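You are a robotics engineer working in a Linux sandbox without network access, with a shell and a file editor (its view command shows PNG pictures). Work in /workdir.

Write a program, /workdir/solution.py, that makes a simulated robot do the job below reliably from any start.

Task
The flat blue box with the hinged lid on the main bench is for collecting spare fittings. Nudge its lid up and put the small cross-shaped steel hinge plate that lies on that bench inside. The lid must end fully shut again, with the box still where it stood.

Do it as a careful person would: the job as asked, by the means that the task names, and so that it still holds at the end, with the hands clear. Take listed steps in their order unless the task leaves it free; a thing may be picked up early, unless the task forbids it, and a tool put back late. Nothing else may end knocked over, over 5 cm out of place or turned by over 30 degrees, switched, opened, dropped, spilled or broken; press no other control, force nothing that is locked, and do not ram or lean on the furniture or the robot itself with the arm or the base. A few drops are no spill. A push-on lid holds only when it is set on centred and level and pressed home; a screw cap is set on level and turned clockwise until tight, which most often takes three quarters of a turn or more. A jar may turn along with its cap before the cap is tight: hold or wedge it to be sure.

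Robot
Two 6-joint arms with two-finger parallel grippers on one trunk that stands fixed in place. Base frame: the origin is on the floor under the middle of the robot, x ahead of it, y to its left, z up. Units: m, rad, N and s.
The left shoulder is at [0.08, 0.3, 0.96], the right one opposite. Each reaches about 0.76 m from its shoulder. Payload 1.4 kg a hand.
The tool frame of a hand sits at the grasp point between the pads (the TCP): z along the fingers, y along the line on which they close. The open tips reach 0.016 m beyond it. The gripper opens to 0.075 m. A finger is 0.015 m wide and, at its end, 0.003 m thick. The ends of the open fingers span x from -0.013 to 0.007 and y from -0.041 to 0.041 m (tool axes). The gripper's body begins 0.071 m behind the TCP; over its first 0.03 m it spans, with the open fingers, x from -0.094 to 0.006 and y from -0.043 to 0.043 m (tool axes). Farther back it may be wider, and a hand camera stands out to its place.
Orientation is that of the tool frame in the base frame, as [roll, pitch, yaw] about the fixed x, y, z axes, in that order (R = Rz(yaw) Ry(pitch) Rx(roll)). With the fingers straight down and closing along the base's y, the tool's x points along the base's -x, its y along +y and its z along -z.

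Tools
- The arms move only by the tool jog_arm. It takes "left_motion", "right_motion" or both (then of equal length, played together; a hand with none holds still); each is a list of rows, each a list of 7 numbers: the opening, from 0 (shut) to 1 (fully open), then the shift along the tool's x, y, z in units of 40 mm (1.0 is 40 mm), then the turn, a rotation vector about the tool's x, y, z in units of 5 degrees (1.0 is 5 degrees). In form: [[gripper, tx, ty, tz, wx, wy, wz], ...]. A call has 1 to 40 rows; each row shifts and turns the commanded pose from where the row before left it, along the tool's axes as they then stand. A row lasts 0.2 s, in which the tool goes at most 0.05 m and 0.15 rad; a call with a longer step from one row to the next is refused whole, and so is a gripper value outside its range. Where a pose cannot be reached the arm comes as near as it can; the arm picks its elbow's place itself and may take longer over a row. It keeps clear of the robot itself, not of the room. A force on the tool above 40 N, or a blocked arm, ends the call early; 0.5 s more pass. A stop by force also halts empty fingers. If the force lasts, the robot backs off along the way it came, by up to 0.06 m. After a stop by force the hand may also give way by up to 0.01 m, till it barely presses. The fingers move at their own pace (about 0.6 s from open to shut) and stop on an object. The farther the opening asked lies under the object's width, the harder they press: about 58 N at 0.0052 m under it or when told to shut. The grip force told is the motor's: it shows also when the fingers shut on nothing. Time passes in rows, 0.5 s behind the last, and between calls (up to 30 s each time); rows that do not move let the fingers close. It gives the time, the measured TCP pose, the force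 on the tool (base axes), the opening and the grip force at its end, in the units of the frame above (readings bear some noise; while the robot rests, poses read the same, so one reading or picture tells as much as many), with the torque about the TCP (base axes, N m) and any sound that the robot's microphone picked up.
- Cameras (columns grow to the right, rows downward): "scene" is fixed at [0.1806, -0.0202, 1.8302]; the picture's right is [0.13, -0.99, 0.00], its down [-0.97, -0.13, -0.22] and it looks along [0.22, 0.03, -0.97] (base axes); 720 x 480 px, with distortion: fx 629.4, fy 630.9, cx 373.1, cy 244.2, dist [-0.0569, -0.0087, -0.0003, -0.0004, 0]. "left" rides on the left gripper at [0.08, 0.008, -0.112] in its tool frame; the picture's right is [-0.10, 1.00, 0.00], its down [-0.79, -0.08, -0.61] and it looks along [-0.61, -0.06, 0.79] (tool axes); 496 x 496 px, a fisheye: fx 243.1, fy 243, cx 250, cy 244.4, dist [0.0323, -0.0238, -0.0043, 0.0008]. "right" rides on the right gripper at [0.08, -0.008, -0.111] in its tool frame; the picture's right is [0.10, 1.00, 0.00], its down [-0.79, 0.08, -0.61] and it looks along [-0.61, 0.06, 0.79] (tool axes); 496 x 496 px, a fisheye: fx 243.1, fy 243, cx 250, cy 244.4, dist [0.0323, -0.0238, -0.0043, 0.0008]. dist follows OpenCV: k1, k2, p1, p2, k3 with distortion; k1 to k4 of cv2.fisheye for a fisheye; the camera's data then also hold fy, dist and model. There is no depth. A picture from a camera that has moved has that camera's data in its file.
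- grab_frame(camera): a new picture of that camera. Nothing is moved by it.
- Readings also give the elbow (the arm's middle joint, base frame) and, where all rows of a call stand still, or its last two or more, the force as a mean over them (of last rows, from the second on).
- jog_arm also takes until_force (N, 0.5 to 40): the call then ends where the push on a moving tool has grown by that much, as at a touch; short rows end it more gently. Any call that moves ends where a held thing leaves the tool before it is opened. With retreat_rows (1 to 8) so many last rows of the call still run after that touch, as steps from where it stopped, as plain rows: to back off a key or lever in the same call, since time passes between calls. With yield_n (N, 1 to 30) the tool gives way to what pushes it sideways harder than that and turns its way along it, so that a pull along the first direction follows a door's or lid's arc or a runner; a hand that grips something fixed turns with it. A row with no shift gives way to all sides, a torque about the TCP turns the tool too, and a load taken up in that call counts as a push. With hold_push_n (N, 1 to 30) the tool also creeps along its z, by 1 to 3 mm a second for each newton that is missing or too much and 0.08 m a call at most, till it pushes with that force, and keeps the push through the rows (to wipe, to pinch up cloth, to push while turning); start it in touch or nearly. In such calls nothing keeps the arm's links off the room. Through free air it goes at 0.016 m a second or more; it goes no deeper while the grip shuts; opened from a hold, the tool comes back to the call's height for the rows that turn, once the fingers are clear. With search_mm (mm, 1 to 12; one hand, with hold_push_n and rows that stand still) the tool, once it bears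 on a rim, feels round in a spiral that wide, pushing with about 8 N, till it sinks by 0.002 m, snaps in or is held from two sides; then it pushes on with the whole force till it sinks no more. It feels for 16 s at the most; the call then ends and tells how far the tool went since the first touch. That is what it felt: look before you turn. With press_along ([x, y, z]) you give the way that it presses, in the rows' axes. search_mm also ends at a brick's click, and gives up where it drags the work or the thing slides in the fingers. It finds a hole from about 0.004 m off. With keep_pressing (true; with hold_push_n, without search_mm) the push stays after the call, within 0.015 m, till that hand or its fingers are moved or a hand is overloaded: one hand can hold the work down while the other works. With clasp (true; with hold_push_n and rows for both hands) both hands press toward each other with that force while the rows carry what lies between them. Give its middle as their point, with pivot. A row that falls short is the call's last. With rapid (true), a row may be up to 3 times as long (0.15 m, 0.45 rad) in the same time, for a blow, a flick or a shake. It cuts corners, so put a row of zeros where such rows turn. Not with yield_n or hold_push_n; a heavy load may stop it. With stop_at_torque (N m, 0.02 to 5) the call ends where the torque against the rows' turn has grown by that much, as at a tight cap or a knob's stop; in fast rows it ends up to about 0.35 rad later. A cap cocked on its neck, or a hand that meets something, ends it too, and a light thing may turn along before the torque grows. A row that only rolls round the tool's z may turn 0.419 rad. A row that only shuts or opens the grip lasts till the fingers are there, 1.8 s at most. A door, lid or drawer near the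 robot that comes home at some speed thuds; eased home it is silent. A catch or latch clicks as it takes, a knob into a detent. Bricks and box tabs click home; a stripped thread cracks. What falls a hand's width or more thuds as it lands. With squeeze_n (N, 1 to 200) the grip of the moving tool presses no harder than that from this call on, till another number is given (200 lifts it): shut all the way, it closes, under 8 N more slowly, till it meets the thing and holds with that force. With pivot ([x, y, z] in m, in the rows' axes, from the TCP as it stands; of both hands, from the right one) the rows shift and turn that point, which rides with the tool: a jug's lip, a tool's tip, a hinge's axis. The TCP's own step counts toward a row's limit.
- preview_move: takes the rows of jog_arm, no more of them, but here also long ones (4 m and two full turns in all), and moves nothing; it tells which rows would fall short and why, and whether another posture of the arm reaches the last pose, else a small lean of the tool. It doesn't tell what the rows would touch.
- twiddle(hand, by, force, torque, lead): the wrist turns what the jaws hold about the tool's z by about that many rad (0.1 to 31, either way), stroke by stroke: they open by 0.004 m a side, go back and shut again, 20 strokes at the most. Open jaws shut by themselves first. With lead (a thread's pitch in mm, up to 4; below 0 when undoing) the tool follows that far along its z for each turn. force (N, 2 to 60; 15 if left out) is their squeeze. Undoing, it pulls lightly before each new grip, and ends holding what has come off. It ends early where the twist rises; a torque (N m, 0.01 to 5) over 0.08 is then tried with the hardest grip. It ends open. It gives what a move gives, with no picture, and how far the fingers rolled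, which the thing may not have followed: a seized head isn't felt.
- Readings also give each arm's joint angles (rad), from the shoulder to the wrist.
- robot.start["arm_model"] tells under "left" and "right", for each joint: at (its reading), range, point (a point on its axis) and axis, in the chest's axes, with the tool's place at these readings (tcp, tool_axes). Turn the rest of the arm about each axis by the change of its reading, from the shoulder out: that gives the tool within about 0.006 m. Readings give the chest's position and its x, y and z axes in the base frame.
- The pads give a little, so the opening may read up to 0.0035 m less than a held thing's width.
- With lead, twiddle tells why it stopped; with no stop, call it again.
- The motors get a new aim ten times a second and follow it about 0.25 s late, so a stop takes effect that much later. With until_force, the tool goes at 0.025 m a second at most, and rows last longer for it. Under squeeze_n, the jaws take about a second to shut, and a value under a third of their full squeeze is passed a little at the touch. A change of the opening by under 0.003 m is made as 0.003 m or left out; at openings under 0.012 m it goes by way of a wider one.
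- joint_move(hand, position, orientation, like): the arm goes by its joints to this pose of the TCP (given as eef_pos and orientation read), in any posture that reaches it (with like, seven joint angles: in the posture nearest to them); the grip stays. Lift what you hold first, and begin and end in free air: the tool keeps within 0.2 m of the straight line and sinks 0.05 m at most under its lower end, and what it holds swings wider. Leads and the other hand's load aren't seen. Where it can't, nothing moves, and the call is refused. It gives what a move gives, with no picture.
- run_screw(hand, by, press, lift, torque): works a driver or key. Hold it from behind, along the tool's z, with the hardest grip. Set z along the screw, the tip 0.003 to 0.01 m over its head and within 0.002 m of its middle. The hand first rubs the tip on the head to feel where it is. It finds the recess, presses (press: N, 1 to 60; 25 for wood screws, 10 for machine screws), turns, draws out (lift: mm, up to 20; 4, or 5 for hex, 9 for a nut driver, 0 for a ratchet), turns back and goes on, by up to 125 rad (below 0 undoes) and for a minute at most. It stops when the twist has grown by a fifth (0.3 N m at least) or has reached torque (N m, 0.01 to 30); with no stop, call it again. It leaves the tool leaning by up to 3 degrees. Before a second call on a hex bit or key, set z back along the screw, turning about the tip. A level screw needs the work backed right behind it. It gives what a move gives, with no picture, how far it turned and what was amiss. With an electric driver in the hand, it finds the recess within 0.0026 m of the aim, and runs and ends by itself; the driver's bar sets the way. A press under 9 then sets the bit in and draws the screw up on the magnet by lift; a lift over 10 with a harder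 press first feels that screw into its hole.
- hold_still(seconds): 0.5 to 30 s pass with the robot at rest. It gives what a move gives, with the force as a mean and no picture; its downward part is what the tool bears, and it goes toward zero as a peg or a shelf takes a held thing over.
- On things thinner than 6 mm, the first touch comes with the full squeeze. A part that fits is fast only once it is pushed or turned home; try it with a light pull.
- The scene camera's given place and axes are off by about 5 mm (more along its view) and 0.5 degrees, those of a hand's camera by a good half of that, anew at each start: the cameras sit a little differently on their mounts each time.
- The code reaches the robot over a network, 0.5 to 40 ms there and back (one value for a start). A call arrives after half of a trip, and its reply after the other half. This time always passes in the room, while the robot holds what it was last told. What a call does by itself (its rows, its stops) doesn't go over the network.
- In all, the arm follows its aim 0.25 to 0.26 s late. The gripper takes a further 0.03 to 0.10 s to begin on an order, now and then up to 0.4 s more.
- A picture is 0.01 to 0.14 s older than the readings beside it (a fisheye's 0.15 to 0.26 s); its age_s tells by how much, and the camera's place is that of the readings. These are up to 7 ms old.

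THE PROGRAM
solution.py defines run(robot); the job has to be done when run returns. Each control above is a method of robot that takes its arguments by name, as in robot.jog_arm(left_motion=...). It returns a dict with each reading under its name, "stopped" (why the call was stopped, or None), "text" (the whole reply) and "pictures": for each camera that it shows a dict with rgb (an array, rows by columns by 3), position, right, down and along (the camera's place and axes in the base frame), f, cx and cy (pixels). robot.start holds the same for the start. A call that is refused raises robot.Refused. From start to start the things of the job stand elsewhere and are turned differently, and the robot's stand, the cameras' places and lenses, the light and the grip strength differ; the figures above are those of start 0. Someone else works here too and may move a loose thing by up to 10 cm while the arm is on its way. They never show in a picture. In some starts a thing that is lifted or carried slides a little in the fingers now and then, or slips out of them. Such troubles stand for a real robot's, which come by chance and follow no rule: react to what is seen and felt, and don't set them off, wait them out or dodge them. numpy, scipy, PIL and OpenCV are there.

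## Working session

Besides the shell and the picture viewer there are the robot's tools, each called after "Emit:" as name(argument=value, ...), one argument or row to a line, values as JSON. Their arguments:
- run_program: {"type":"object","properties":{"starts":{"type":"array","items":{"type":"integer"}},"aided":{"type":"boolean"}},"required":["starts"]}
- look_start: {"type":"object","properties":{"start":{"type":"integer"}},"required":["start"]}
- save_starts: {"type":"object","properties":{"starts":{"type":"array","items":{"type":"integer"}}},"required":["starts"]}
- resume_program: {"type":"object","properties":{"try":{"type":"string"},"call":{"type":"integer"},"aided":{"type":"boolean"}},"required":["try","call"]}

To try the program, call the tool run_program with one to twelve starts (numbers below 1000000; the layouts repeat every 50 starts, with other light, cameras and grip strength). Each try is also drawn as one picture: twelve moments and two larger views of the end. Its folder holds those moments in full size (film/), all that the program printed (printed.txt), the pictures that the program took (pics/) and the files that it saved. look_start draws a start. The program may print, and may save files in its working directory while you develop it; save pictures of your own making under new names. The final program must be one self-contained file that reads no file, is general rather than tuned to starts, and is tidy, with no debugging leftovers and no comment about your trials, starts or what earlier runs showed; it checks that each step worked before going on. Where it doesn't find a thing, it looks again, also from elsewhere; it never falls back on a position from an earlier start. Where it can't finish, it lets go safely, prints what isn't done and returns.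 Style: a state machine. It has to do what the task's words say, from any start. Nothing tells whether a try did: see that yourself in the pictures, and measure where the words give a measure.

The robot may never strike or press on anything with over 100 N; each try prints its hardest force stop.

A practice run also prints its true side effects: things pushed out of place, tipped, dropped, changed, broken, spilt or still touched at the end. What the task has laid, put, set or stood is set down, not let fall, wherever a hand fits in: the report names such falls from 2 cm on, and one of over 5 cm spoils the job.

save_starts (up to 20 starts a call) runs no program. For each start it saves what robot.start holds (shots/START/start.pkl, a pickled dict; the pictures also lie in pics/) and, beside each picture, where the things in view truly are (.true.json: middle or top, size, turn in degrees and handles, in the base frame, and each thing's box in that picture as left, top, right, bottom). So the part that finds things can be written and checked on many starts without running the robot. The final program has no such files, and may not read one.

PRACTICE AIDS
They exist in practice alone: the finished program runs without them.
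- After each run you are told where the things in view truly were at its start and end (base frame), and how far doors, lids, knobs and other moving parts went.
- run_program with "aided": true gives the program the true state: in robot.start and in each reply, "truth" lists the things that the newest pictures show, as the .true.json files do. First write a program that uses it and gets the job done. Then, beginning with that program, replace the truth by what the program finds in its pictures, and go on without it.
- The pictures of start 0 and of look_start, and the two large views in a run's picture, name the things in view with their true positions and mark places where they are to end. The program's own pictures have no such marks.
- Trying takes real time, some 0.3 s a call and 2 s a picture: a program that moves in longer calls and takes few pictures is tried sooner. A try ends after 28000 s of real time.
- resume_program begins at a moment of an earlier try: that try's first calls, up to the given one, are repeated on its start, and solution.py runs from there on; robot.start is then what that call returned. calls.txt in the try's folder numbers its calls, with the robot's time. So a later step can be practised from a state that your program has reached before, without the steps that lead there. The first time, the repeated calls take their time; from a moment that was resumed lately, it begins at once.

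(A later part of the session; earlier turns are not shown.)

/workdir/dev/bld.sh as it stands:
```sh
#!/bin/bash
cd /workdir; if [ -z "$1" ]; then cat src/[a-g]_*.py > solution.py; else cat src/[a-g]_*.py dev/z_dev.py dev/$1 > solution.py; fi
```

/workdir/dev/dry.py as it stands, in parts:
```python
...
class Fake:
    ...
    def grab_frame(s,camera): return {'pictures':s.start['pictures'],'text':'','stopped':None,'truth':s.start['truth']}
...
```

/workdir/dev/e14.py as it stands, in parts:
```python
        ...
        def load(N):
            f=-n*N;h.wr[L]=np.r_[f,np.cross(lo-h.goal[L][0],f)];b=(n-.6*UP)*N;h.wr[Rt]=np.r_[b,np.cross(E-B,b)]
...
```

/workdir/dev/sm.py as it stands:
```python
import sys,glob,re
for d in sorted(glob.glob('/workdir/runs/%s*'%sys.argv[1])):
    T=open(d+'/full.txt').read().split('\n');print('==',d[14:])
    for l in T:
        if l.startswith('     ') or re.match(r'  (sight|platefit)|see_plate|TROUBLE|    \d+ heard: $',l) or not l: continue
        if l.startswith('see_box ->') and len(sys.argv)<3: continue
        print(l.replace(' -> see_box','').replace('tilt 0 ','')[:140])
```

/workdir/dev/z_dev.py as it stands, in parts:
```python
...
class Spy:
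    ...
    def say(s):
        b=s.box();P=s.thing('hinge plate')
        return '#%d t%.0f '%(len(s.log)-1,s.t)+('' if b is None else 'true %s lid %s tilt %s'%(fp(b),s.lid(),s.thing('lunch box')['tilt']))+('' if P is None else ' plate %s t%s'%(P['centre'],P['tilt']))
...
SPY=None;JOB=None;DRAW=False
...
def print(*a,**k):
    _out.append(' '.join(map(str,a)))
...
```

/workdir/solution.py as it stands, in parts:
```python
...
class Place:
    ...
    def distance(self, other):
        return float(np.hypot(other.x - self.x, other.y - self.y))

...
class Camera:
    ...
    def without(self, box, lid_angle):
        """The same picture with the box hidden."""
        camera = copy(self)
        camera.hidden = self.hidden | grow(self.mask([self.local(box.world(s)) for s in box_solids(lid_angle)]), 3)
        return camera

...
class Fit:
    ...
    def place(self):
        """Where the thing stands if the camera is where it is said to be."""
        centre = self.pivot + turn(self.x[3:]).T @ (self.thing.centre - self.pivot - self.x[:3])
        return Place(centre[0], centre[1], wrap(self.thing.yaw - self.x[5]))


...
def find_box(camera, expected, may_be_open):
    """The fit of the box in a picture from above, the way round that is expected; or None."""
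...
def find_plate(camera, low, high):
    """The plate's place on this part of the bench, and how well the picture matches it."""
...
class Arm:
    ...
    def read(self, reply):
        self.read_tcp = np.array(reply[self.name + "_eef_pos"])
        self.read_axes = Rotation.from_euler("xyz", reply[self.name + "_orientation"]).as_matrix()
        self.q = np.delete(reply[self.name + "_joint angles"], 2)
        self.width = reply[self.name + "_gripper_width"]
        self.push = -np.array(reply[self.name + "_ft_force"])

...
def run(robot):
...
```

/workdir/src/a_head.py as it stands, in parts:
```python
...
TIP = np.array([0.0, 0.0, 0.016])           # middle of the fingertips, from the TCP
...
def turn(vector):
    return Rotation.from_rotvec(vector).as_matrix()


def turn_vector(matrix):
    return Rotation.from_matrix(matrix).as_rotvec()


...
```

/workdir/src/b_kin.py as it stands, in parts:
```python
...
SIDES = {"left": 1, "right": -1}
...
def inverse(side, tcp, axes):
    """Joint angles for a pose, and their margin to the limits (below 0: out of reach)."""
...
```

View /tmp/ver.png

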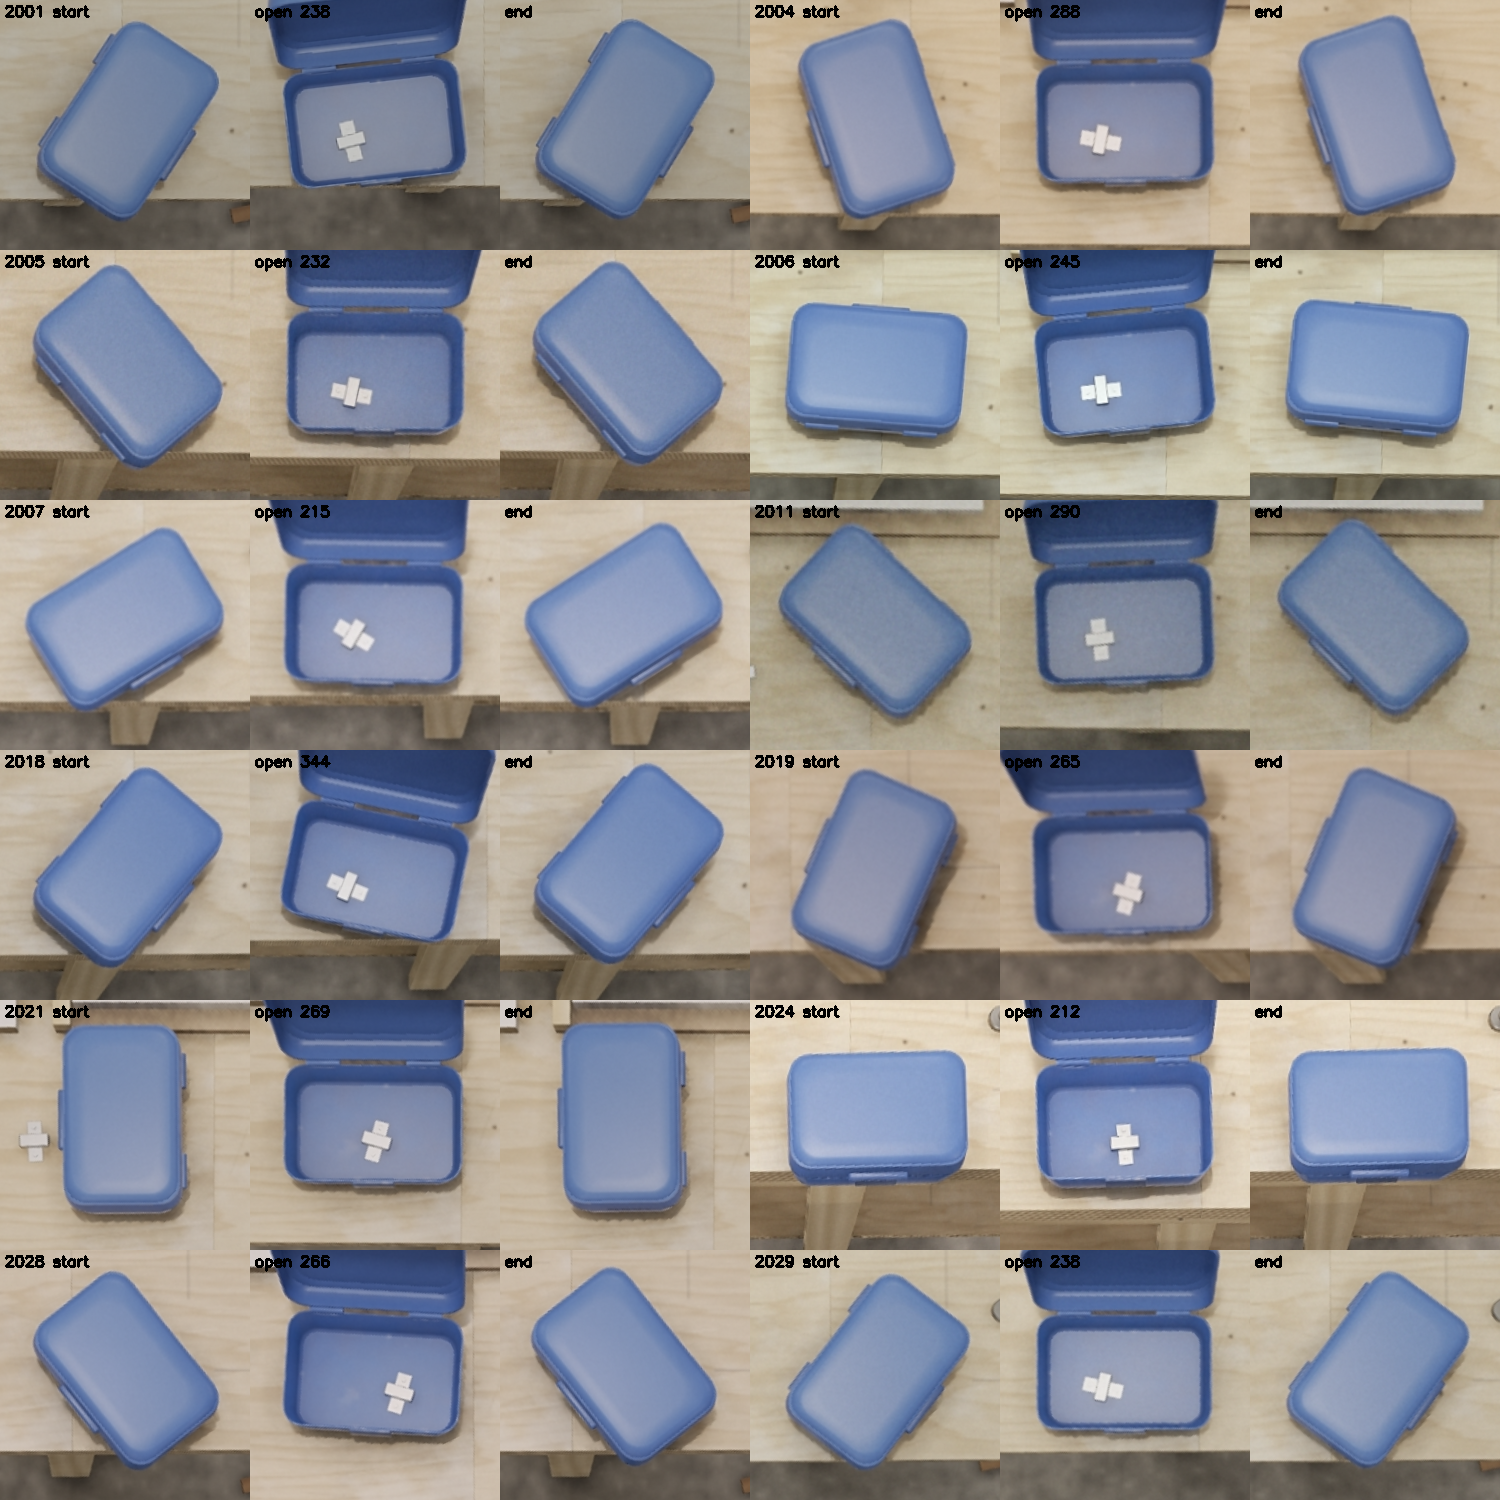

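```bash
cd /workdir; cat > dev/hist.py <<'EOF'
"""python dev/hist.py RUN...: box and plate in each scene picture"""
import sys,json,glob
exec(open('/workdir/solution.py').read().split('def run(robot)')[0])
def cam(f):
    d=json.load(open(f[:-3]+'json'));d['rgb']=cv2.imread(f)[...,::-1].copy();return Camera(d)
for r in sys.argv[1:]:
    d=glob.glob('/workdir/runs/%s*'%r)[0];F=sorted(glob.glob(d+'/pics/*_scene.png'))[1:];b=None;out=[];last=None
    for f in F:
        c=cam(f);fit=find_box(c,b,b is not None)
        if not fit: out.append(f[-13:-10]+' nobox');continue
        b=fit.place();p,m=find_plate(c.without(b,fit.lid_angle),(.33,-.4),(.72,.5));ps='P(%.0f %.0f)'%(p.x*1e3,p.y*1e3) if m>.72 else 'P-'
        out.append('%s B(%.0f %.0f %.0f)%s%s'%(f[-13:-10],b.x*1e3,b.y*1e3,np.degrees(b.yaw),'open' if fit.lid_angle>1 else '',' '+ps if last is None or (m>.72)!=last[1] or m>.72 and p.distance(last[0])>.004 else ''));last=(p,m>.72)
    print(r,' | '.join(out))
EOF
python dev/hist.py 076_start2004 076_start2011 076_start2021 076_start2029 076_start2018 076_start2001 076_start2019; head -3 runs/076_start2001/calls.txt; awk '{print NF}' runs/076_start2001/calls.txt | sort | uniq -c; ls runs/076_start2001
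```

```text
076_start2004 003 B(457 -51 18) P(438 178) | 061 B(457 -51 18) P(476 308) | 085 B(489 2 18) | 107 B(480 6 53) | 130 B(486 8 90) | 163 B(490 10 90) | 213 B(493 8 91)open | 226 B(493 8 91)open P(444 223) | 288 B(493 8 91)open P- | 325 B(495 8 92) | 343 B(495 8 92) | 364 B(482 -5 57) | 385 B(487 -1 16) | 406 B(461 -56 17) | 426 B(461 -52 18)
076_start2011 003 B(534 -53 47) P(480 110) | 021 B(534 -53 47) P(500 191) | 085 B(534 -53 47) P(534 243) | 113 B(483 2 44) | 139 B(482 5 90) | 177 B(474 4 92) | 226 B(477 -3 92)open | 290 B(477 -3 92)open P- | 323 B(479 -3 92) | 339 B(479 -2 92) | 361 B(485 -5 45) | 383 B(539 -52 43) | 408 B(538 -51 45)
076_start2021 003 B(518 5 0) P(507 119) | 021 B(518 5 0) P(458 198) | 063 B(518 5 0) P(468 316) | 086 B(481 0 -2) | 110 B(482 4 42) | 136 B(481 7 90) | 175 B(485 7 89) | 226 B(485 2 90)open | 269 B(485 2 90)open P- | 305 B(486 3 90) | 325 B(485 3 89) | 350 B(486 -5 46) | 373 B(479 -4 -5) | 396 B(528 7 -3) | 417 B(520 6 1)
076_start2029 003 B(493 -155 142) P(482 202) | 020 B(493 -155 142) P(538 245) | 046 B(483 1 144) | 076 B(481 -9 89) | 111 B(482 -8 90) | 165 B(483 -12 90)open | 238 B(483 -13 90)open P- | 276 B(485 -12 90) | 295 B(485 -12 90) | 317 B(485 3 144) | 336 B(500 -159 143) | 360 B(496 -155 144)
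076_start2018 003 B(493 -82 140) P(570 132) | 054 B(493 -82 140) P(532 236) | 086 B(487 0 141) | 117 B(479 -3 89) | 161 B(484 -2 90) | 231 B(486 10 91)open | 344 B(475 41 79)open P- | 383 B(477 43 77) | 407 B(485 -0 87) | 426 B(485 0 87) | 449 B(485 6 141) | 471 B(500 -83 140) | 492 B(497 -83 139)
076_start2001 003 B(533 -146 147) P(476 192) | 046 B(533 -146 147) P(498 310) | 072 B(513 -0 148) | 095 B(512 -9 93) | 134 B(512 -9 93) | 190 B(515 0 92)open | 238 B(516 -11 96)open P- | 276 B(517 -55 96) | 292 B(517 -55 97) | 315 B(516 2 92) | 342 B(517 2 91) | 366 B(510 7 147) | 390 B(537 -151 146) | 411 B(535 -142 148)
076_start2019 003 B(491 -153 -23) P(508 213) | 052 B(491 -153 -23) P(525 245) | 076 B(482 4 -24) | 105 B(492 6 28) | 131 B(480 5 91) | 168 B(486 4 91) | 218 B(488 2 92)open | 265 B(488 2 92)open P- | 303 B(489 3 91) | 324 B(489 3 91) | 349 B(483 -6 34) | 369 B(480 -3 -24) | 388 B(494 -159 -22) | 410 B(493 -153 -22)
1 2.4 s jog_arm
2 4.3 s jog_arm
3 4.3 s grab_frame
    371 4
calls.txt
film
film.png
pics
printed.txt
solution.py
```

```bash
cd /workdir; ls runs/076_start2018/pics | grep png | awk -F_ '$1>=225 && $1<=350' | tr '\n' ' '; echo; ls runs/076_start2001/pics | grep png | awk -F_ '$1>=185 && $1<=295' | tr '\n' ' '; echo; ls runs/076_start2018/film; python - <<'EOF'
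import cv2,glob,numpy as np
F=[f for f in sorted(glob.glob('/workdir/runs/076_start2018/pics/*.png')) if 231<=int(f.split('/')[-1][:3])<=344]
ims=[]
for f in F:
    im=cv2.imread(f);im=cv2.resize(im,(400,400)) if im.shape[0]==im.shape[1] else cv2.resize(im[:,120:600],(400,400));cv2.putText(im,f.split('/')[-1],(5,18),0,.6,(0,0,255),2);ims.append(im)
ims+=[0*ims[0]]*(-len(ims)%4);cv2.imwrite('/tmp/a.png',np.vstack([np.hstack(ims[i:i+4]) for i in range(0,len(ims),4)]))
EOF
```

```text
231_scene.png 234_left.png 243_left.png 261_left.png 300_left.png 308_left.png 317_left.png 325_left.png 344_scene.png 347_left.png 348_right.png 
190_scene.png 193_left.png 198_left.png 217_left.png 221_left.png 225_left.png 238_scene.png 241_left.png 242_right.png 246_left.png 247_right.png 276_scene.png 279_left.png 280_right.png 292_scene.png 295_left.png 
00_0s.png
01_33s.png
02_66s.png
03_99s.png
04_132s.png
05_185s.png
06_231s.png
07_300s.png
08_391s.png
09_455s.png
10_488s.png
11_516s.png
```

View /tmp/a.png

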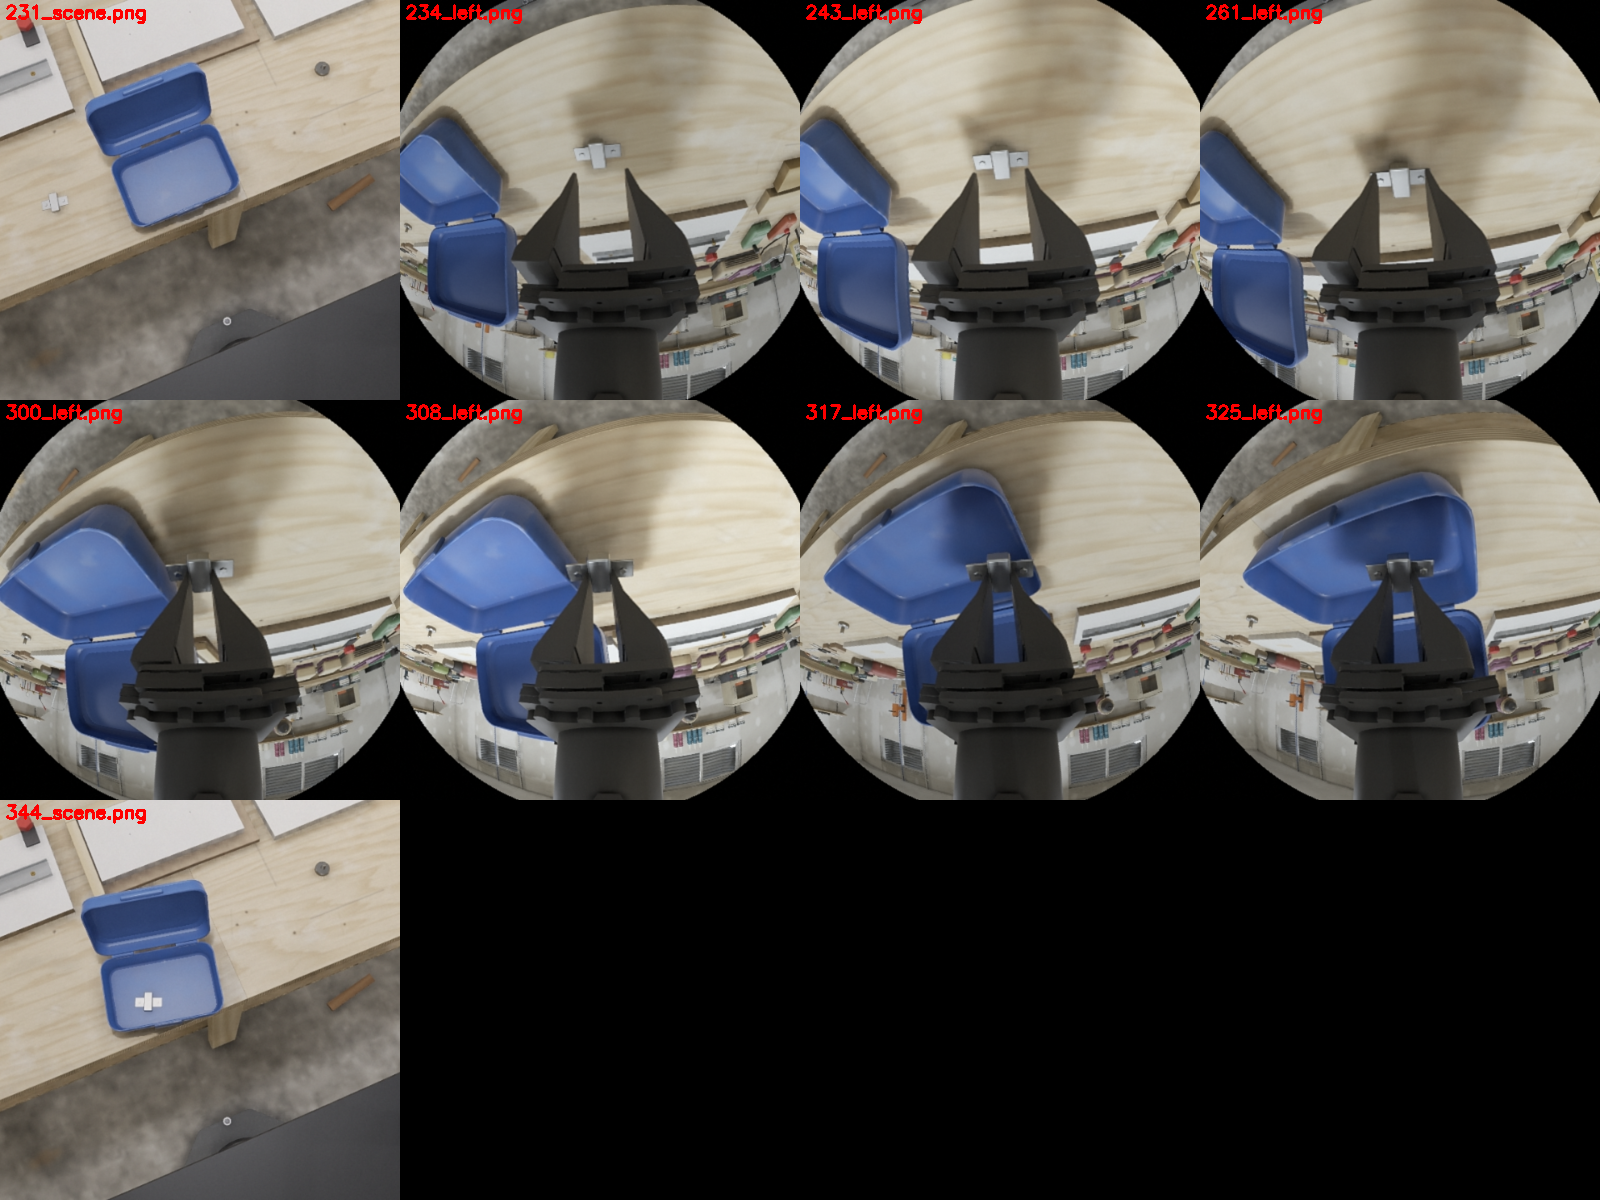

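```bash
cd /workdir; cp solution.py dev/final_076.py; rm -rf dev/src_076; cp -r src dev/src_076; dev/bld.sh x2.py
```

```text
(no output)
```

Emit:
run_program(
  starts=[2018,2001],
  aided=true,
)

```text
start 2018: the program ran to its end; ended at 436 s after 363 calls; force stops 0; side effects: none; picture: runs/077_start2018/film.png
truly, at the start (base frame, m): hinge plate middle [0.568, 0.132, 0.884], turned 35.0 degrees; round knob middle [0.585, -0.344, 0.892], turned 90.0 degrees; lunch box middle [0.49, -0.083, 0.901], turned -41.0 degrees; lunch box lid middle [0.488, -0.085, 0.947], turned to -0.0 degrees (shut 0.0, open 105.0); freshly glued block middle [0.46, 0.64, 0.905], turned -88.0 degrees; freshly glued block middle [0.52, 0.64, 0.905], turned -90.0 degrees; dark pine sample middle [0.625, 0.59, 0.89], turned -87.0 degrees
truly, at the end (base frame, m): lunch box top [0.494, -0.08, 0.884], turned -39.0 degrees; round knob middle [0.585, -0.344, 0.892], turned 90.0 degrees; dark pine sample middle [0.625, 0.59, 0.89], turned -87.0 degrees; freshly filled sample board middle [0.5, -0.78, 0.889], turned -93.0 degrees; lunch box lid middle [0.492, -0.083, 0.947], turned to -0.0 degrees (shut 0.0, open 105.0)
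truly, parts that move: lunch box lid turns from 0 (shut) to 105 (open) degrees: -0 at the start, -0 to 105 on the way, -0 at the end; right runner screw slides from 0 (shut) to 14 (open) mm: 14 at the start, 14 to 14 on the way, 14 at the end; middle runner screw slides from 0 (shut) to 14 (open) mm: 0 at the start, 0 to 0 on the way, 0 at the end; left runner screw slides from 0 (shut) to 14 (open) mm: 0 at the start, 0 to 0 on the way, 0 at the end; vice handle turns from 0 (shut) to 1440 (open) degrees: -0 at the start, -0 to -0 on the way, -0 at the end; vice jaw slides from 0 (shut) to 24 (open) mm: -0 at the start, -0 to -0 on the way, -0 at the end; cordless drill chuck turns from 0 (shut) to 360 (open) degrees: 0 at the start, 0 to 0 on the way, 0 at the end; glue gun switch turns from -25 (shut) to 25 (open) degrees: -25 at the start, -25 to -25 on the way, -25 at the end
Done: the plate is in the box, which is shut and stands where it stood / end #363 t436  cpu 25

start 2001: the program ran to its end; ended at 403 s after 321 calls; force stops 0; side effects: none; picture: runs/077_start2001/film.png
truly, at the start (base frame, m): hinge plate middle [0.478, 0.19, 0.884], turned -152.0 degrees; lunch box middle [0.536, -0.148, 0.901], turned -34.0 degrees; lunch box lid middle [0.535, -0.15, 0.947], turned to -0.0 degrees (shut 0.0, open 105.0); round knob middle [0.635, -0.401, 0.892], turned 90.0 degrees; freshly glued block middle [0.51, 0.59, 0.905], turned -88.0 degrees; freshly glued block middle [0.57, 0.59, 0.905], turned -90.0 degrees; dark pine sample middle [0.675, 0.54, 0.89], turned -87.0 degrees; pale pine sample middle [0.75, 0.53, 0.89], turned -90.0 degrees; filled trim board middle [0.8, -0.45, 0.889], turned -88.0 degrees
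truly, at the end (base frame, m): hinge plate middle [0.505, -0.137, 0.888], turned -114.0 degrees; lunch box top [0.538, -0.142, 0.884], turned -31.0 degrees; freshly glued block middle [0.51, 0.59, 0.905], turned -88.0 degrees; freshly glued block middle [0.57, 0.59, 0.905], turned -90.0 degrees; round knob middle [0.635, -0.401, 0.892], turned 90.0 degrees; dark pine sample middle [0.675, 0.54, 0.89], turned -87.0 degrees; lunch box lid middle [0.537, -0.144, 0.947], turned to -0.0 degrees (shut 0.0, open 105.0); lunch box middle [0.538, -0.142, 0.902], turned -31.0 degrees
truly, parts that move: lunch box lid turns from 0 (shut) to 105 (open) degrees: -0 at the start, -0 to 105 on the way, -0 at the end; vice handle turns from 0 (shut) to 1440 (open) degrees: -0 at the start, -0 to -0 on the way, -0 at the end; vice jaw slides from 0 (shut) to 24 (open) mm: -0 at the start, -0 to -0 on the way, -0 at the end; middle runner screw slides from 0 (shut) to 14 (open) mm: 0 at the start, 0 to 0 on the way, 0 at the end; left runner screw slides from 0 (shut) to 14 (open) mm: 0 at the start, 0 to 0 on the way, 0 at the end; cordless drill chuck turns from 0 (shut) to 360 (open) degrees: 0 at the start, 0 to 0 on the way, 0 at the end; cordless screwdriver chuck turns from 0 (shut) to 360 (open) degrees: -0 at the start, -0 to -0 on the way, -0 at the end; right runner screw slides from 0 (shut) to 14 (open) mm: 14 at the start, 14 to 14 on the way, 14 at the end
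Done: the plate is in the box, which is shut and stands where it stood / end #321 t403 true (538 -142 -211.2) lid -0.0 tilt 0 cpu 27
```

```bash
cd /workdir; grep -n "grab_frame\|hold_still" runs/076_start2018/calls.txt | awk -F: '$1>205 && $1<325{print $2}' | tr '\n' ';'; echo; python - <<'EOF'
import json,glob
exec(open('/workdir/dev/final_076.py').read().split('def run(robot)')[0])
np.set_printoptions(precision=3,suppress=True,linewidth=200)
import pickle
for run,rng in(('076_start2018',(231,344)),('076_start2001',(190,238))):
    s=pickle.load(open(f'/workdir/runs/077_{run[4:]}/log.pkl','rb'))[0][2];c=Camera(s['pictures']['left']);R=Rotation.from_euler('xyz',s['left_orientation']).as_matrix();Rc=R.T@c.axes;pc=R.T@(c.position-s['left_eef_pos'])
    for f in sorted(glob.glob(f'/workdir/runs/{run}/pics/*_left.json')):
        if rng[0]<int(f.split('/')[-1][:3])<rng[1]:
            d=json.load(open(f));A=np.c_[d['right'],d['down'],d['along']]@Rc.T;tcp=np.array(d['position'])-A@pc;q,m=inverse(1,tcp,A)
            print(f[-13:-5],tcp+A@TIP,'tilt %.0f'%np.degrees(np.arccos(-A[2,2])),q,'%.2f'%m)
EOF
python dev/sm.py 077 | grep -v slide
```

```text
212 243.4 s hold_still;213 243.4 s grab_frame;229 257.8 s hold_still;230 257.9 s grab_frame;241 268.7 s hold_still;266 290.0 s hold_still;267 290.1 s grab_frame;274 296.3 s hold_still;275 296.4 s grab_frame;282 303.0 s hold_still;283 303.1 s grab_frame;290 309.3 s hold_still;291 309.4 s grab_frame;309 329.9 s grab_frame;311 337.4 s hold_still;312 337.4 s grab_frame;313 337.6 s grab_frame;317 342.7 s hold_still;318 342.7 s grab_frame;319 342.9 s grab_frame;
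234_left [0.507 0.244 0.946] tilt 19 [ 0.113  0.555  1.182  1.08   1.537 -0.026] 0.46
243_left [0.522 0.239 0.916] tilt 19 [ 0.119  0.617  1.206  0.989  1.537 -0.001] 0.48
261_left [0.521 0.238 0.897] tilt 18 [0.121 0.645 1.233 0.958 1.544 0.013] 0.50
300_left [0.493 0.142 0.921] tilt 22 [0.349 0.531 1.331 0.897 1.606 0.163] 0.55
308_left [0.489 0.104 0.931] tilt 24 [0.436 0.532 1.297 0.894 1.654 0.257] 0.53
317_left [0.485 0.053 0.942] tilt 25 [0.543 0.626 1.107 0.995 1.7   0.348] 0.43
325_left [0.473 0.016 0.934] tilt 27 [0.616 0.623 1.153 0.921 1.712 0.444] 0.46
193_left [0.519 0.313 0.94 ] tilt 8 [-0.049  0.926  0.556  1.531  1.52   0.01 ] 0.00
198_left [0.503 0.307 0.91 ] tilt 5 [-0.042  0.877  0.776  1.431  1.516  0.036] 0.11
217_left [0.508 0.123 0.937] tilt 16 [0.368 0.779 0.842 1.264 1.668 0.506] 0.27
221_left [0.51  0.079 0.943] tilt 24 [0.492 0.731 0.922 1.136 1.813 0.659] 0.34
225_left [0.504 0.018 0.941] tilt 28 [0.632 0.886 0.664 1.266 1.951 0.922] 0.21
== 077_start2001
  touch 18 [0 -0 -2] push [3 -0 -11] w58
pick_plate -> put_plate #23 t30 true (536 -148 -213.5) lid -0.0 plate [0.478, 0.192, 0.897] t2
  touch 35 [-0 -0 -1] push [4 1 -3] w35
put_plate #38 t45 true (536 -148 -213.5) lid -0.0 plate [0.502, 0.308, 0.884] t0
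bring_box #58 t73 true (514 -4 -212.7) lid -0.0 plate [0.502, 0.308, 0.884] t0
bring_box #82 t105 true (514 -8 -269.4) lid -0.0 plate [0.502, 0.308, 0.884] t0
unlatch #108 t138 true (514 -8 -269.4) lid 2.6 plate [0.502, 0.308, 0.884] t0
  gap 6.5 2.6
raise_lid #159 t195 true (516 -6 -268.9) lid 105.0 plate [0.502, 0.308, 0.884] t0
  touch 172 [-0 1 0] push [-3 -0 -6] w58
pick_plate -> put_plate #175 t217 true (516 -6 -268.9) lid 105.0 plate [0.502, 0.307, 0.9] t1
  touch 197 [-0 -1 -5] push [6 -5 -3] w35
put_plate #200 t243 true (518 -23 -265.4) lid 105.0 plate [0.502, 0.007, 0.888] t0
lower_lid #239 t284 true (517 -29 -265.4) lid 2.6 plate [0.502, 0.001, 0.888] t0
    250 heard: click
  gap 1.2 -0.0
press_lid #256 t312 true (518 -28 -265.4) lid -0.0 tilt 0
return_box #279 t340 true (513 8 -214.0) lid -0.0 tilt 0
return_box #300 t368 true (542 -154 -214.8) lid -0.0 tilt 0
return_box #319 t396 true (538 -142 -211.2) lid -0.0 tilt 0
Done: the plate is in the box, which is shut and stands where it stood.
end #321 t403 true (538 -142 -211.2) lid -0.0 cpu 27
== 077_start2018
  touch 22 [0 -0 1] push [0 -1 -6] w36
pick_plate -> put_plate #28 t32 true (490 -83 -220.5) lid -0.0 plate [0.568, 0.133, 0.895] t1
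  touch 44 [-1 -0 0] push [1 0 -7] w15
put_plate #48 t51 true (490 -83 -220.5) lid -0.0 plate [0.534, 0.241, 0.884] t0
bring_box #71 t82 true (484 0 -218.1) lid -0.0 plate [0.534, 0.241, 0.884] t0
bring_box #91 t110 true (478 -7 90.0) lid -0.0 plate [0.534, 0.241, 0.884] t0
unlatch #126 t149 true (483 -9 88.9) lid 2.6 plate [0.534, 0.241, 0.884] t0
  gap 6.4 2.6
raise_lid #176 t208 true (483 -10 88.9) lid 105.0 plate [0.534, 0.241, 0.884] t0
  touch 194 [6 0 9] push [-0 -0 -4] w36
  touch 209 [2 -1 -1] push [4 0 -6] w36
pick_plate -> put_plate #212 t248 true (483 -10 88.9) lid 105.0 plate [0.534, 0.243, 0.899] t0
  touch 239 [3 -2 2] push [-1 1 -3] w15
put_plate #243 t278 true (483 -10 88.9) lid 105.0 plate [0.466, 0.019, 0.888] t0
lower_lid #275 t315 true (484 -10 89.4) lid 2.6 plate [0.466, 0.019, 0.888] t0
    287 heard: click
  gap 1.3 -0.0
press_lid #293 t343 true (484 -10 89.4) lid -0.0 tilt 0
return_box #314 t371 true (485 3 -223.0) lid -0.0 tilt 0
return_box #340 t403 true (496 -85 -222.2) lid -0.0 tilt 0
return_box #361 t431 true (494 -80 -218.9) lid -0.0 tilt 0
Done: the plate is in the box, which is shut and stands where it stood.
end #363 t436  cpu 25
```

```bash
cd /workdir; sed -n 288,310p runs/076_start2018/calls.txt | tr '\n' ';'; echo; python dev/lg.py 077_start2001 175 202 left; python dev/lg.py 077_start2018 212 245 left; cat > dev/x5.py <<'EOF'
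def resume_fix(robot): pass
def main(robot):
    o=robot.start;print({k:v for k,v in o.items() if k.startswith('left_')})
    for c in('scene','left','right'): robot.grab_frame(camera=c);print(SPY.say())
EOF
dev/bld.sh x5.py
```

```text
288 307.4 s jog_arm;289 308.1 s jog_arm;290 309.3 s hold_still;291 309.4 s grab_frame;292 310.9 s jog_arm;293 311.6 s jog_arm;294 312.4 s jog_arm;295 313.1 s jog_arm;296 313.9 s jog_arm;297 314.6 s jog_arm;298 315.8 s jog_arm;299 316.5 s jog_arm;300 317.9 s jog_arm;301 319.1 s jog_arm;302 320.2 s jog_arm;303 321.8 s jog_arm;304 322.5 s jog_arm;305 323.3 s jog_arm;306 324.1 s jog_arm;307 328.9 s jog_arm;308 329.8 s joint_move;309 329.9 s grab_frame;310 336.2 s jog_arm;
175 jog_ |*[ 505  305   16] t 5 F[  7  -0   2] 3 (516 -6 91.1) 105.0 [ 502  307   20] 
176 jog_ |*[ 509  260   16] t 7 F[ -8   0  -1] 4 (516 -6 91.1) 105.0 [ 506  261   14] 
177 jog_ |*[ 508  213   17] t10 F[ -7   2  -1] 4 (516 -6 91.1) 105.0 [ 506  214   15] 
178 jog_ |*[ 510  166   51] t13 F[-10   3  -3] 5 (516 -6 91.1) 105.0 [ 507  166   49] 
179 jog_ |*[ 509  117   65] t17 F[  9  -5   4] 5 (516 -6 91.1) 105.0 [ 507  117   63] 
180 jog_ |*[ 510  119   56] t16 F[  5  -3   2] 1 (516 -6 91.1) 105.0 [ 507  119   54] 
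181 hold | [ 510  119   57] t16 F[  5  -2   2] 0 (516 -6 91.1) 105.0 [ 507  119   54] 
182 grab left
183 jog_ |*[ 512   75   64] t25 F[  5  -3   1] 5 (517 -20 94.0) 105.0 [ 509   73   62] 
184 hold | [ 512   74   64] t25 F[  2  -2  -0] 0 (517 -20 94.0) 105.0 [ 509   73   62] 
185 grab left
186 jog_ |*[ 503   11   61] t28 F[  9  -8   4] 4 (517 -20 94.0) 105.0 [ 501    9   57] 
187 hold | [ 503   11   61] t28 F[  6  -6   3] 0 (517 -20 94.0) 105.0 [ 501    9   57] 
188 grab left
189 jog_ |*[ 507   10   22] t28 F[ -9   8  -5] 4 (517 -20 94.0) 105.0 [ 503    8   18] 
190 jog_ |*[ 507   11   22] t29 F[ -7   6  -2] 1 (517 -20 94.0) 105.0 [ 503    8   18] 
191 jog_ |*[ 507   11   22] t29 F[ -6   4  -1] 1 (517 -20 94.0) 105.0 [ 503    8   18] 
192 jog_ |*[ 506   11   23] t28 F[ -2   3   2] 1 (517 -20 94.0) 105.0 [ 502    8   19] 
193 jog_ |*[ 506   12   25] t28 F[ -1   2   0] 1 (517 -20 94.0) 105.0 [ 502    9   21] 
194 jog_ |*[ 506   11   26] t29 F[  1  -1   2] 1 (517 -20 94.0) 105.0 [ 503   10   22] 
195 jog_ |*[ 507   11   22] t29 F[ -8   7  -2] 3 (517 -20 94.0) 105.0 [ 503    9   18] 
196 jog_ |*[ 506   10   22] t29 F[ -7   6  -5] 1 (517 -20 94.0) 105.0 [ 503    9   18] 
197 jog_ |*[ 507   12   20] t29 F[  6  -5  -3] 4 (517 -20 94.0) 105.0 [ 504    9   18] 
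198 jog_ |*[ 504   15    7] t28 F[  4  -4  -2] 4 (518 -23 94.6) 105.0 [ 502    7    8] 
199 jog_ |*[ 504   15    7] t29 F[  3  -1  -0] 3 (518 -23 94.6) 105.0 [ 502    7    8] 
200 jog_ |*[ 507   14   68] t29 F[  5  -3   3] 5 (518 -23 94.6) 105.0 [ 502    7    8] 
201 jog_ |*[ 297  465  114] t12 F[ -4  -2  -2] 21 None None [ 502    7    8] 
212 jog_ |*[ 540  242   23] t18 F[ -8   1  -2] 3 (483 -10 88.9) 105.0 [ 534  243   19] 
213 jog_ |*[ 517  209   17] t18 F[ -7   0  -1] 5 (483 -10 88.9) 105.0 [ 512  213   12] 
214 jog_ |*[ 517  204   19] t18 F[  2  -1   2] 1 (483 -10 88.9) 105.0 [ 511  208   15] 
215 jog_ |*[ 507  167   43] t19 F[  0  -2   2] 4 (483 -10 88.9) 105.0 [ 502  172   38] 
216 jog_ |*[ 510  167   50] t20 F[  1  -1   2] 1 (483 -10 88.9) 105.0 [ 505  171   45] 
217 jog_ |*[ 502  130   66] t21 F[  6  -3   3] 4 (483 -10 88.9) 105.0 [ 497  137   61] 
218 jog_ |*[ 501  130   61] t20 F[ -3   0  -3] 1 (483 -10 88.9) 105.0 [ 496  137   57] 
219 hold | [ 501  130   61] t20 F[ -2   1  -1] 0 (483 -10 88.9) 105.0 [ 496  137   57] 
220 grab left
221 jog_ |*[ 495   90   68] t22 F[ -4   2  -2] 4 (483 -10 88.9) 105.0 [ 490   97   63] 
222 jog_ |*[ 495   90   63] t22 F[ 10  -6   4] 1 (483 -10 88.9) 105.0 [ 491   97   58] 
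223 hold | [ 495   90   62] t22 F[  5  -3   1] 0 (483 -10 88.9) 105.0 [ 491   97   57] 
224 grab left
225 jog_ |*[ 483   51   65] t22 F[  6  -4   3] 4 (483 -10 88.9) 105.0 [ 480   59   60] 
226 hold | [ 483   51   66] t22 F[  5  -4   4] 0 (483 -10 88.9) 105.0 [ 480   59   60] 
227 grab left
228 jog_ |*[ 472   13   65] t23 F[  4  -4   2] 4 (483 -10 88.9) 105.0 [ 468   22   59] 
229 hold | [ 472   13   65] t23 F[  4  -4   2] 0 (483 -10 88.9) 105.0 [ 468   22   59] 
230 grab left
231 jog_ |*[ 471    9   23] t22 F[  3  -4   2] 4 (483 -10 88.9) 105.0 [ 468   19   17] 
232 jog_ |*[ 472   10   26] t23 F[  3  -4   2] 1 (483 -10 88.9) 105.0 [ 469   20   20] 
233 jog_ |*[ 473    9   26] t23 F[ -6   4  -1] 1 (483 -10 88.9) 105.0 [ 470   19   19] 
234 jog_ |*[ 473   10   27] t23 F[  2  -3   2] 1 (483 -10 88.9) 105.0 [ 470   19   20] 
235 jog_ |*[ 471   10   28] t23 F[ -1   1   2] 1 (483 -10 88.9) 105.0 [ 469   20   21] 
236 jog_ |*[ 472   10   29] t23 F[ -2   1   1] 1 (483 -10 88.9) 105.0 [ 469   20   22] 
237 jog_ |*[ 474    8   23] t23 F[ -5   3  -1] 3 (483 -10 88.9) 105.0 [ 471   18   16] 
238 jog_ |*[ 473   11   17] t23 F[ -4   4  -1] 1 (483 -10 88.9) 105.0 [ 469   19   10] 
239 jog_ |*[ 470   12   16] t23 F[ -1   1  -3] 4 (483 -10 88.9) 105.0 [ 466   21   10] 
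240 jog_ |*[ 468   12   14] t22 F[  4  -3   1] 4 (483 -10 88.9) 105.0 [ 466   19    8] 
241 jog_ |*[ 468   12   15] t23 F[ -1   0  -0] 3 (483 -10 88.9) 105.0 [ 466   19    8] 
242 jog_ |*[ 469   12   85] t25 F[  6  -5   2] 6 (483 -10 88.9) 105.0 [ 466   19    8] 
243 jog_ |*[ 468   12   74] t23 F[ -2   2  -3] 1 (483 -10 88.9) 105.0 [ 466   19    8] 
244 jog_ |*[ 285  468  128] t15 F[ -4  -1  -2] 21 None None [ 466   19    8] 
```

```bash
cd /workdir; cat > dev/drift.py <<'EOF'
import sys,pickle,glob
exec(open('/workdir/dev/final_076.py').read().split('def run(robot)')[0])
np.set_printoptions(precision=3,suppress=True,linewidth=200)
def rd(o,h): return np.array(o[h+'_eef_pos']),Rotation.from_euler('xyz',o[h+'_orientation']).as_matrix()
for d in sorted(sum((glob.glob('/workdir/runs/%s*/log.pkl'%a) for a in sys.argv[1:]),[])):
    L=pickle.load(open(d,'rb'));C={h:rd(L[0][2],h) for h in SIDES};P={h:[] for h in SIDES};notes=[]
    for i,(n,k,o) in enumerate(L[1:],1):
        if n=='grab_frame':
            if k['camera']=='scene':
                for h,s in SIDES.items():
                    p,R=rd(last,h);P[h].append((i,np.linalg.norm(p-C[h][0])*1e3,np.degrees(np.linalg.norm(turn_vector(R.T@C[h][1])))))
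            continue
        last=o
        for h in SIDES:
            p,R=C[h]
            for r in k.get(h+'_motion',[]): p=p+R@np.array(r[1:4])*.04;R=R@turn(np.array(r[4:])*np.radians(5))
            C[h]=(p,R)
            if o['stopped']: C[h]=rd(o,h)
        if n=='joint_move': notes.append('%d JM'%i)
        if o['stopped']: notes.append('%d STOP %s'%(i,o['stopped'][:50]))
        for l in o['text'].split('\n'):
            if 'short' in l or 'reach' in l: notes.append('%d %s'%(i,l[:230]))
    print(d.split('/')[-2],*[h[0]+': '+' '.join('%.0f/%.0f'%x[1:] for x in P[h]) for h in SIDES],*notes,sep='\n   ')
EOF
python dev/drift.py 071_start2/ 071_start2 071_start49 071_start10 073_start45 077 2>&1 | cut -c1-300
```

```text
077_start2001
   l: 1/1 3/0 5/1 2/1 4/1 3/0 5/1 7/1 3/1 5/1 3/0 4/0
   r: 2/1 2/1 4/1 3/0 5/1 3/1 2/0 4/0 2/1 5/1 4/0 4/0
077_start2018
   l: 6/1 4/0 6/1 2/1 5/1 3/1 4/0 4/1 5/0 5/1 4/1 3/1
   r: 7/1 4/1 4/1 2/0 7/1 5/0 3/0 9/1 6/1 3/1 2/1 6/1
```

```bash
cd /workdir && ls && ls dev && cat dev/bld.sh && md5sum solution.py dev/final_076.py && diff -rq src dev/src_076; wc -l src/*.py
```

```text
dev
pics
runs
shots
solution.py
src
start0
an.py
bld.sh
blk.py
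c.png
c1.py
c2.py
cmdat.py
crops.py
drift.py
dry.py
dry2.py
dry3.py
e1.py
e10.py
e11.py
e12.py
e13.py
e14.py
e15.py
e16.py
e17.py
e18.py
e19.py
e2.py
e20.py
e21.py
e22.py
e23.py
e24.py
e25.py
e26.py
e27.py
e28.py
e29.py
e3.py
e30.py
e31.py
e32.py
e33.py
e34.py
e35.py
e4.py
e5.py
e6.py
e7.py
e8.py
e9.py
ed.py
f1.py
f2.py
f3.py
final_076.py
fr.py
fric.py
fric2.py
g1.py
g10.py
g11.py
g12.py
g13.py
g14.py
g15.py
g16.py
g2.py
g3.py
g4.py
g5.py
g6.py
g7.py
g8.py
g9.py
grip.py
harness.py
hist.py
kin.py
kin0.py
l5.py
l6.py
lay.json
lay.py
lg.py
lg2.py
lg3.py
lg4.py
m0.png
m1.png
m2.png
m3.png
m4.png
mk.sh
mont.py
p.png
p1.py
rect.py
rf.py
rf2.py
s1.py
s2.py
s3.py
shape.py
shape2.py
sl.py
sm.py
src_076
srch.py
stat1.py
stiff.py
stiff2.py
summary.py
t1.py
t2.py
tips.py
trk.py
ul.py
v1.py
ver.py
vis0.py
w1.py
x1.py
x2.py
x3.py
x4.py
x5.py
z_dev.py
zz.py
#!/bin/bash
cd /workdir; if [ -z "$1" ]; then cat src/[a-g]_*.py > solution.py; else cat src/[a-g]_*.py dev/z_dev.py dev/$1 > solution.py; fi
19698919bf643519feaf200d0764e6d6  solution.py
659b8a128712ed84221498b9247d7b8a  dev/final_076.py
  104 src/a_head.py
   86 src/b_kin.py
   59 src/c_box.py
  444 src/d_vision.py
  261 src/e_arms.py
  307 src/f_plan.py
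  528 src/g_job.py
 1789 total
```

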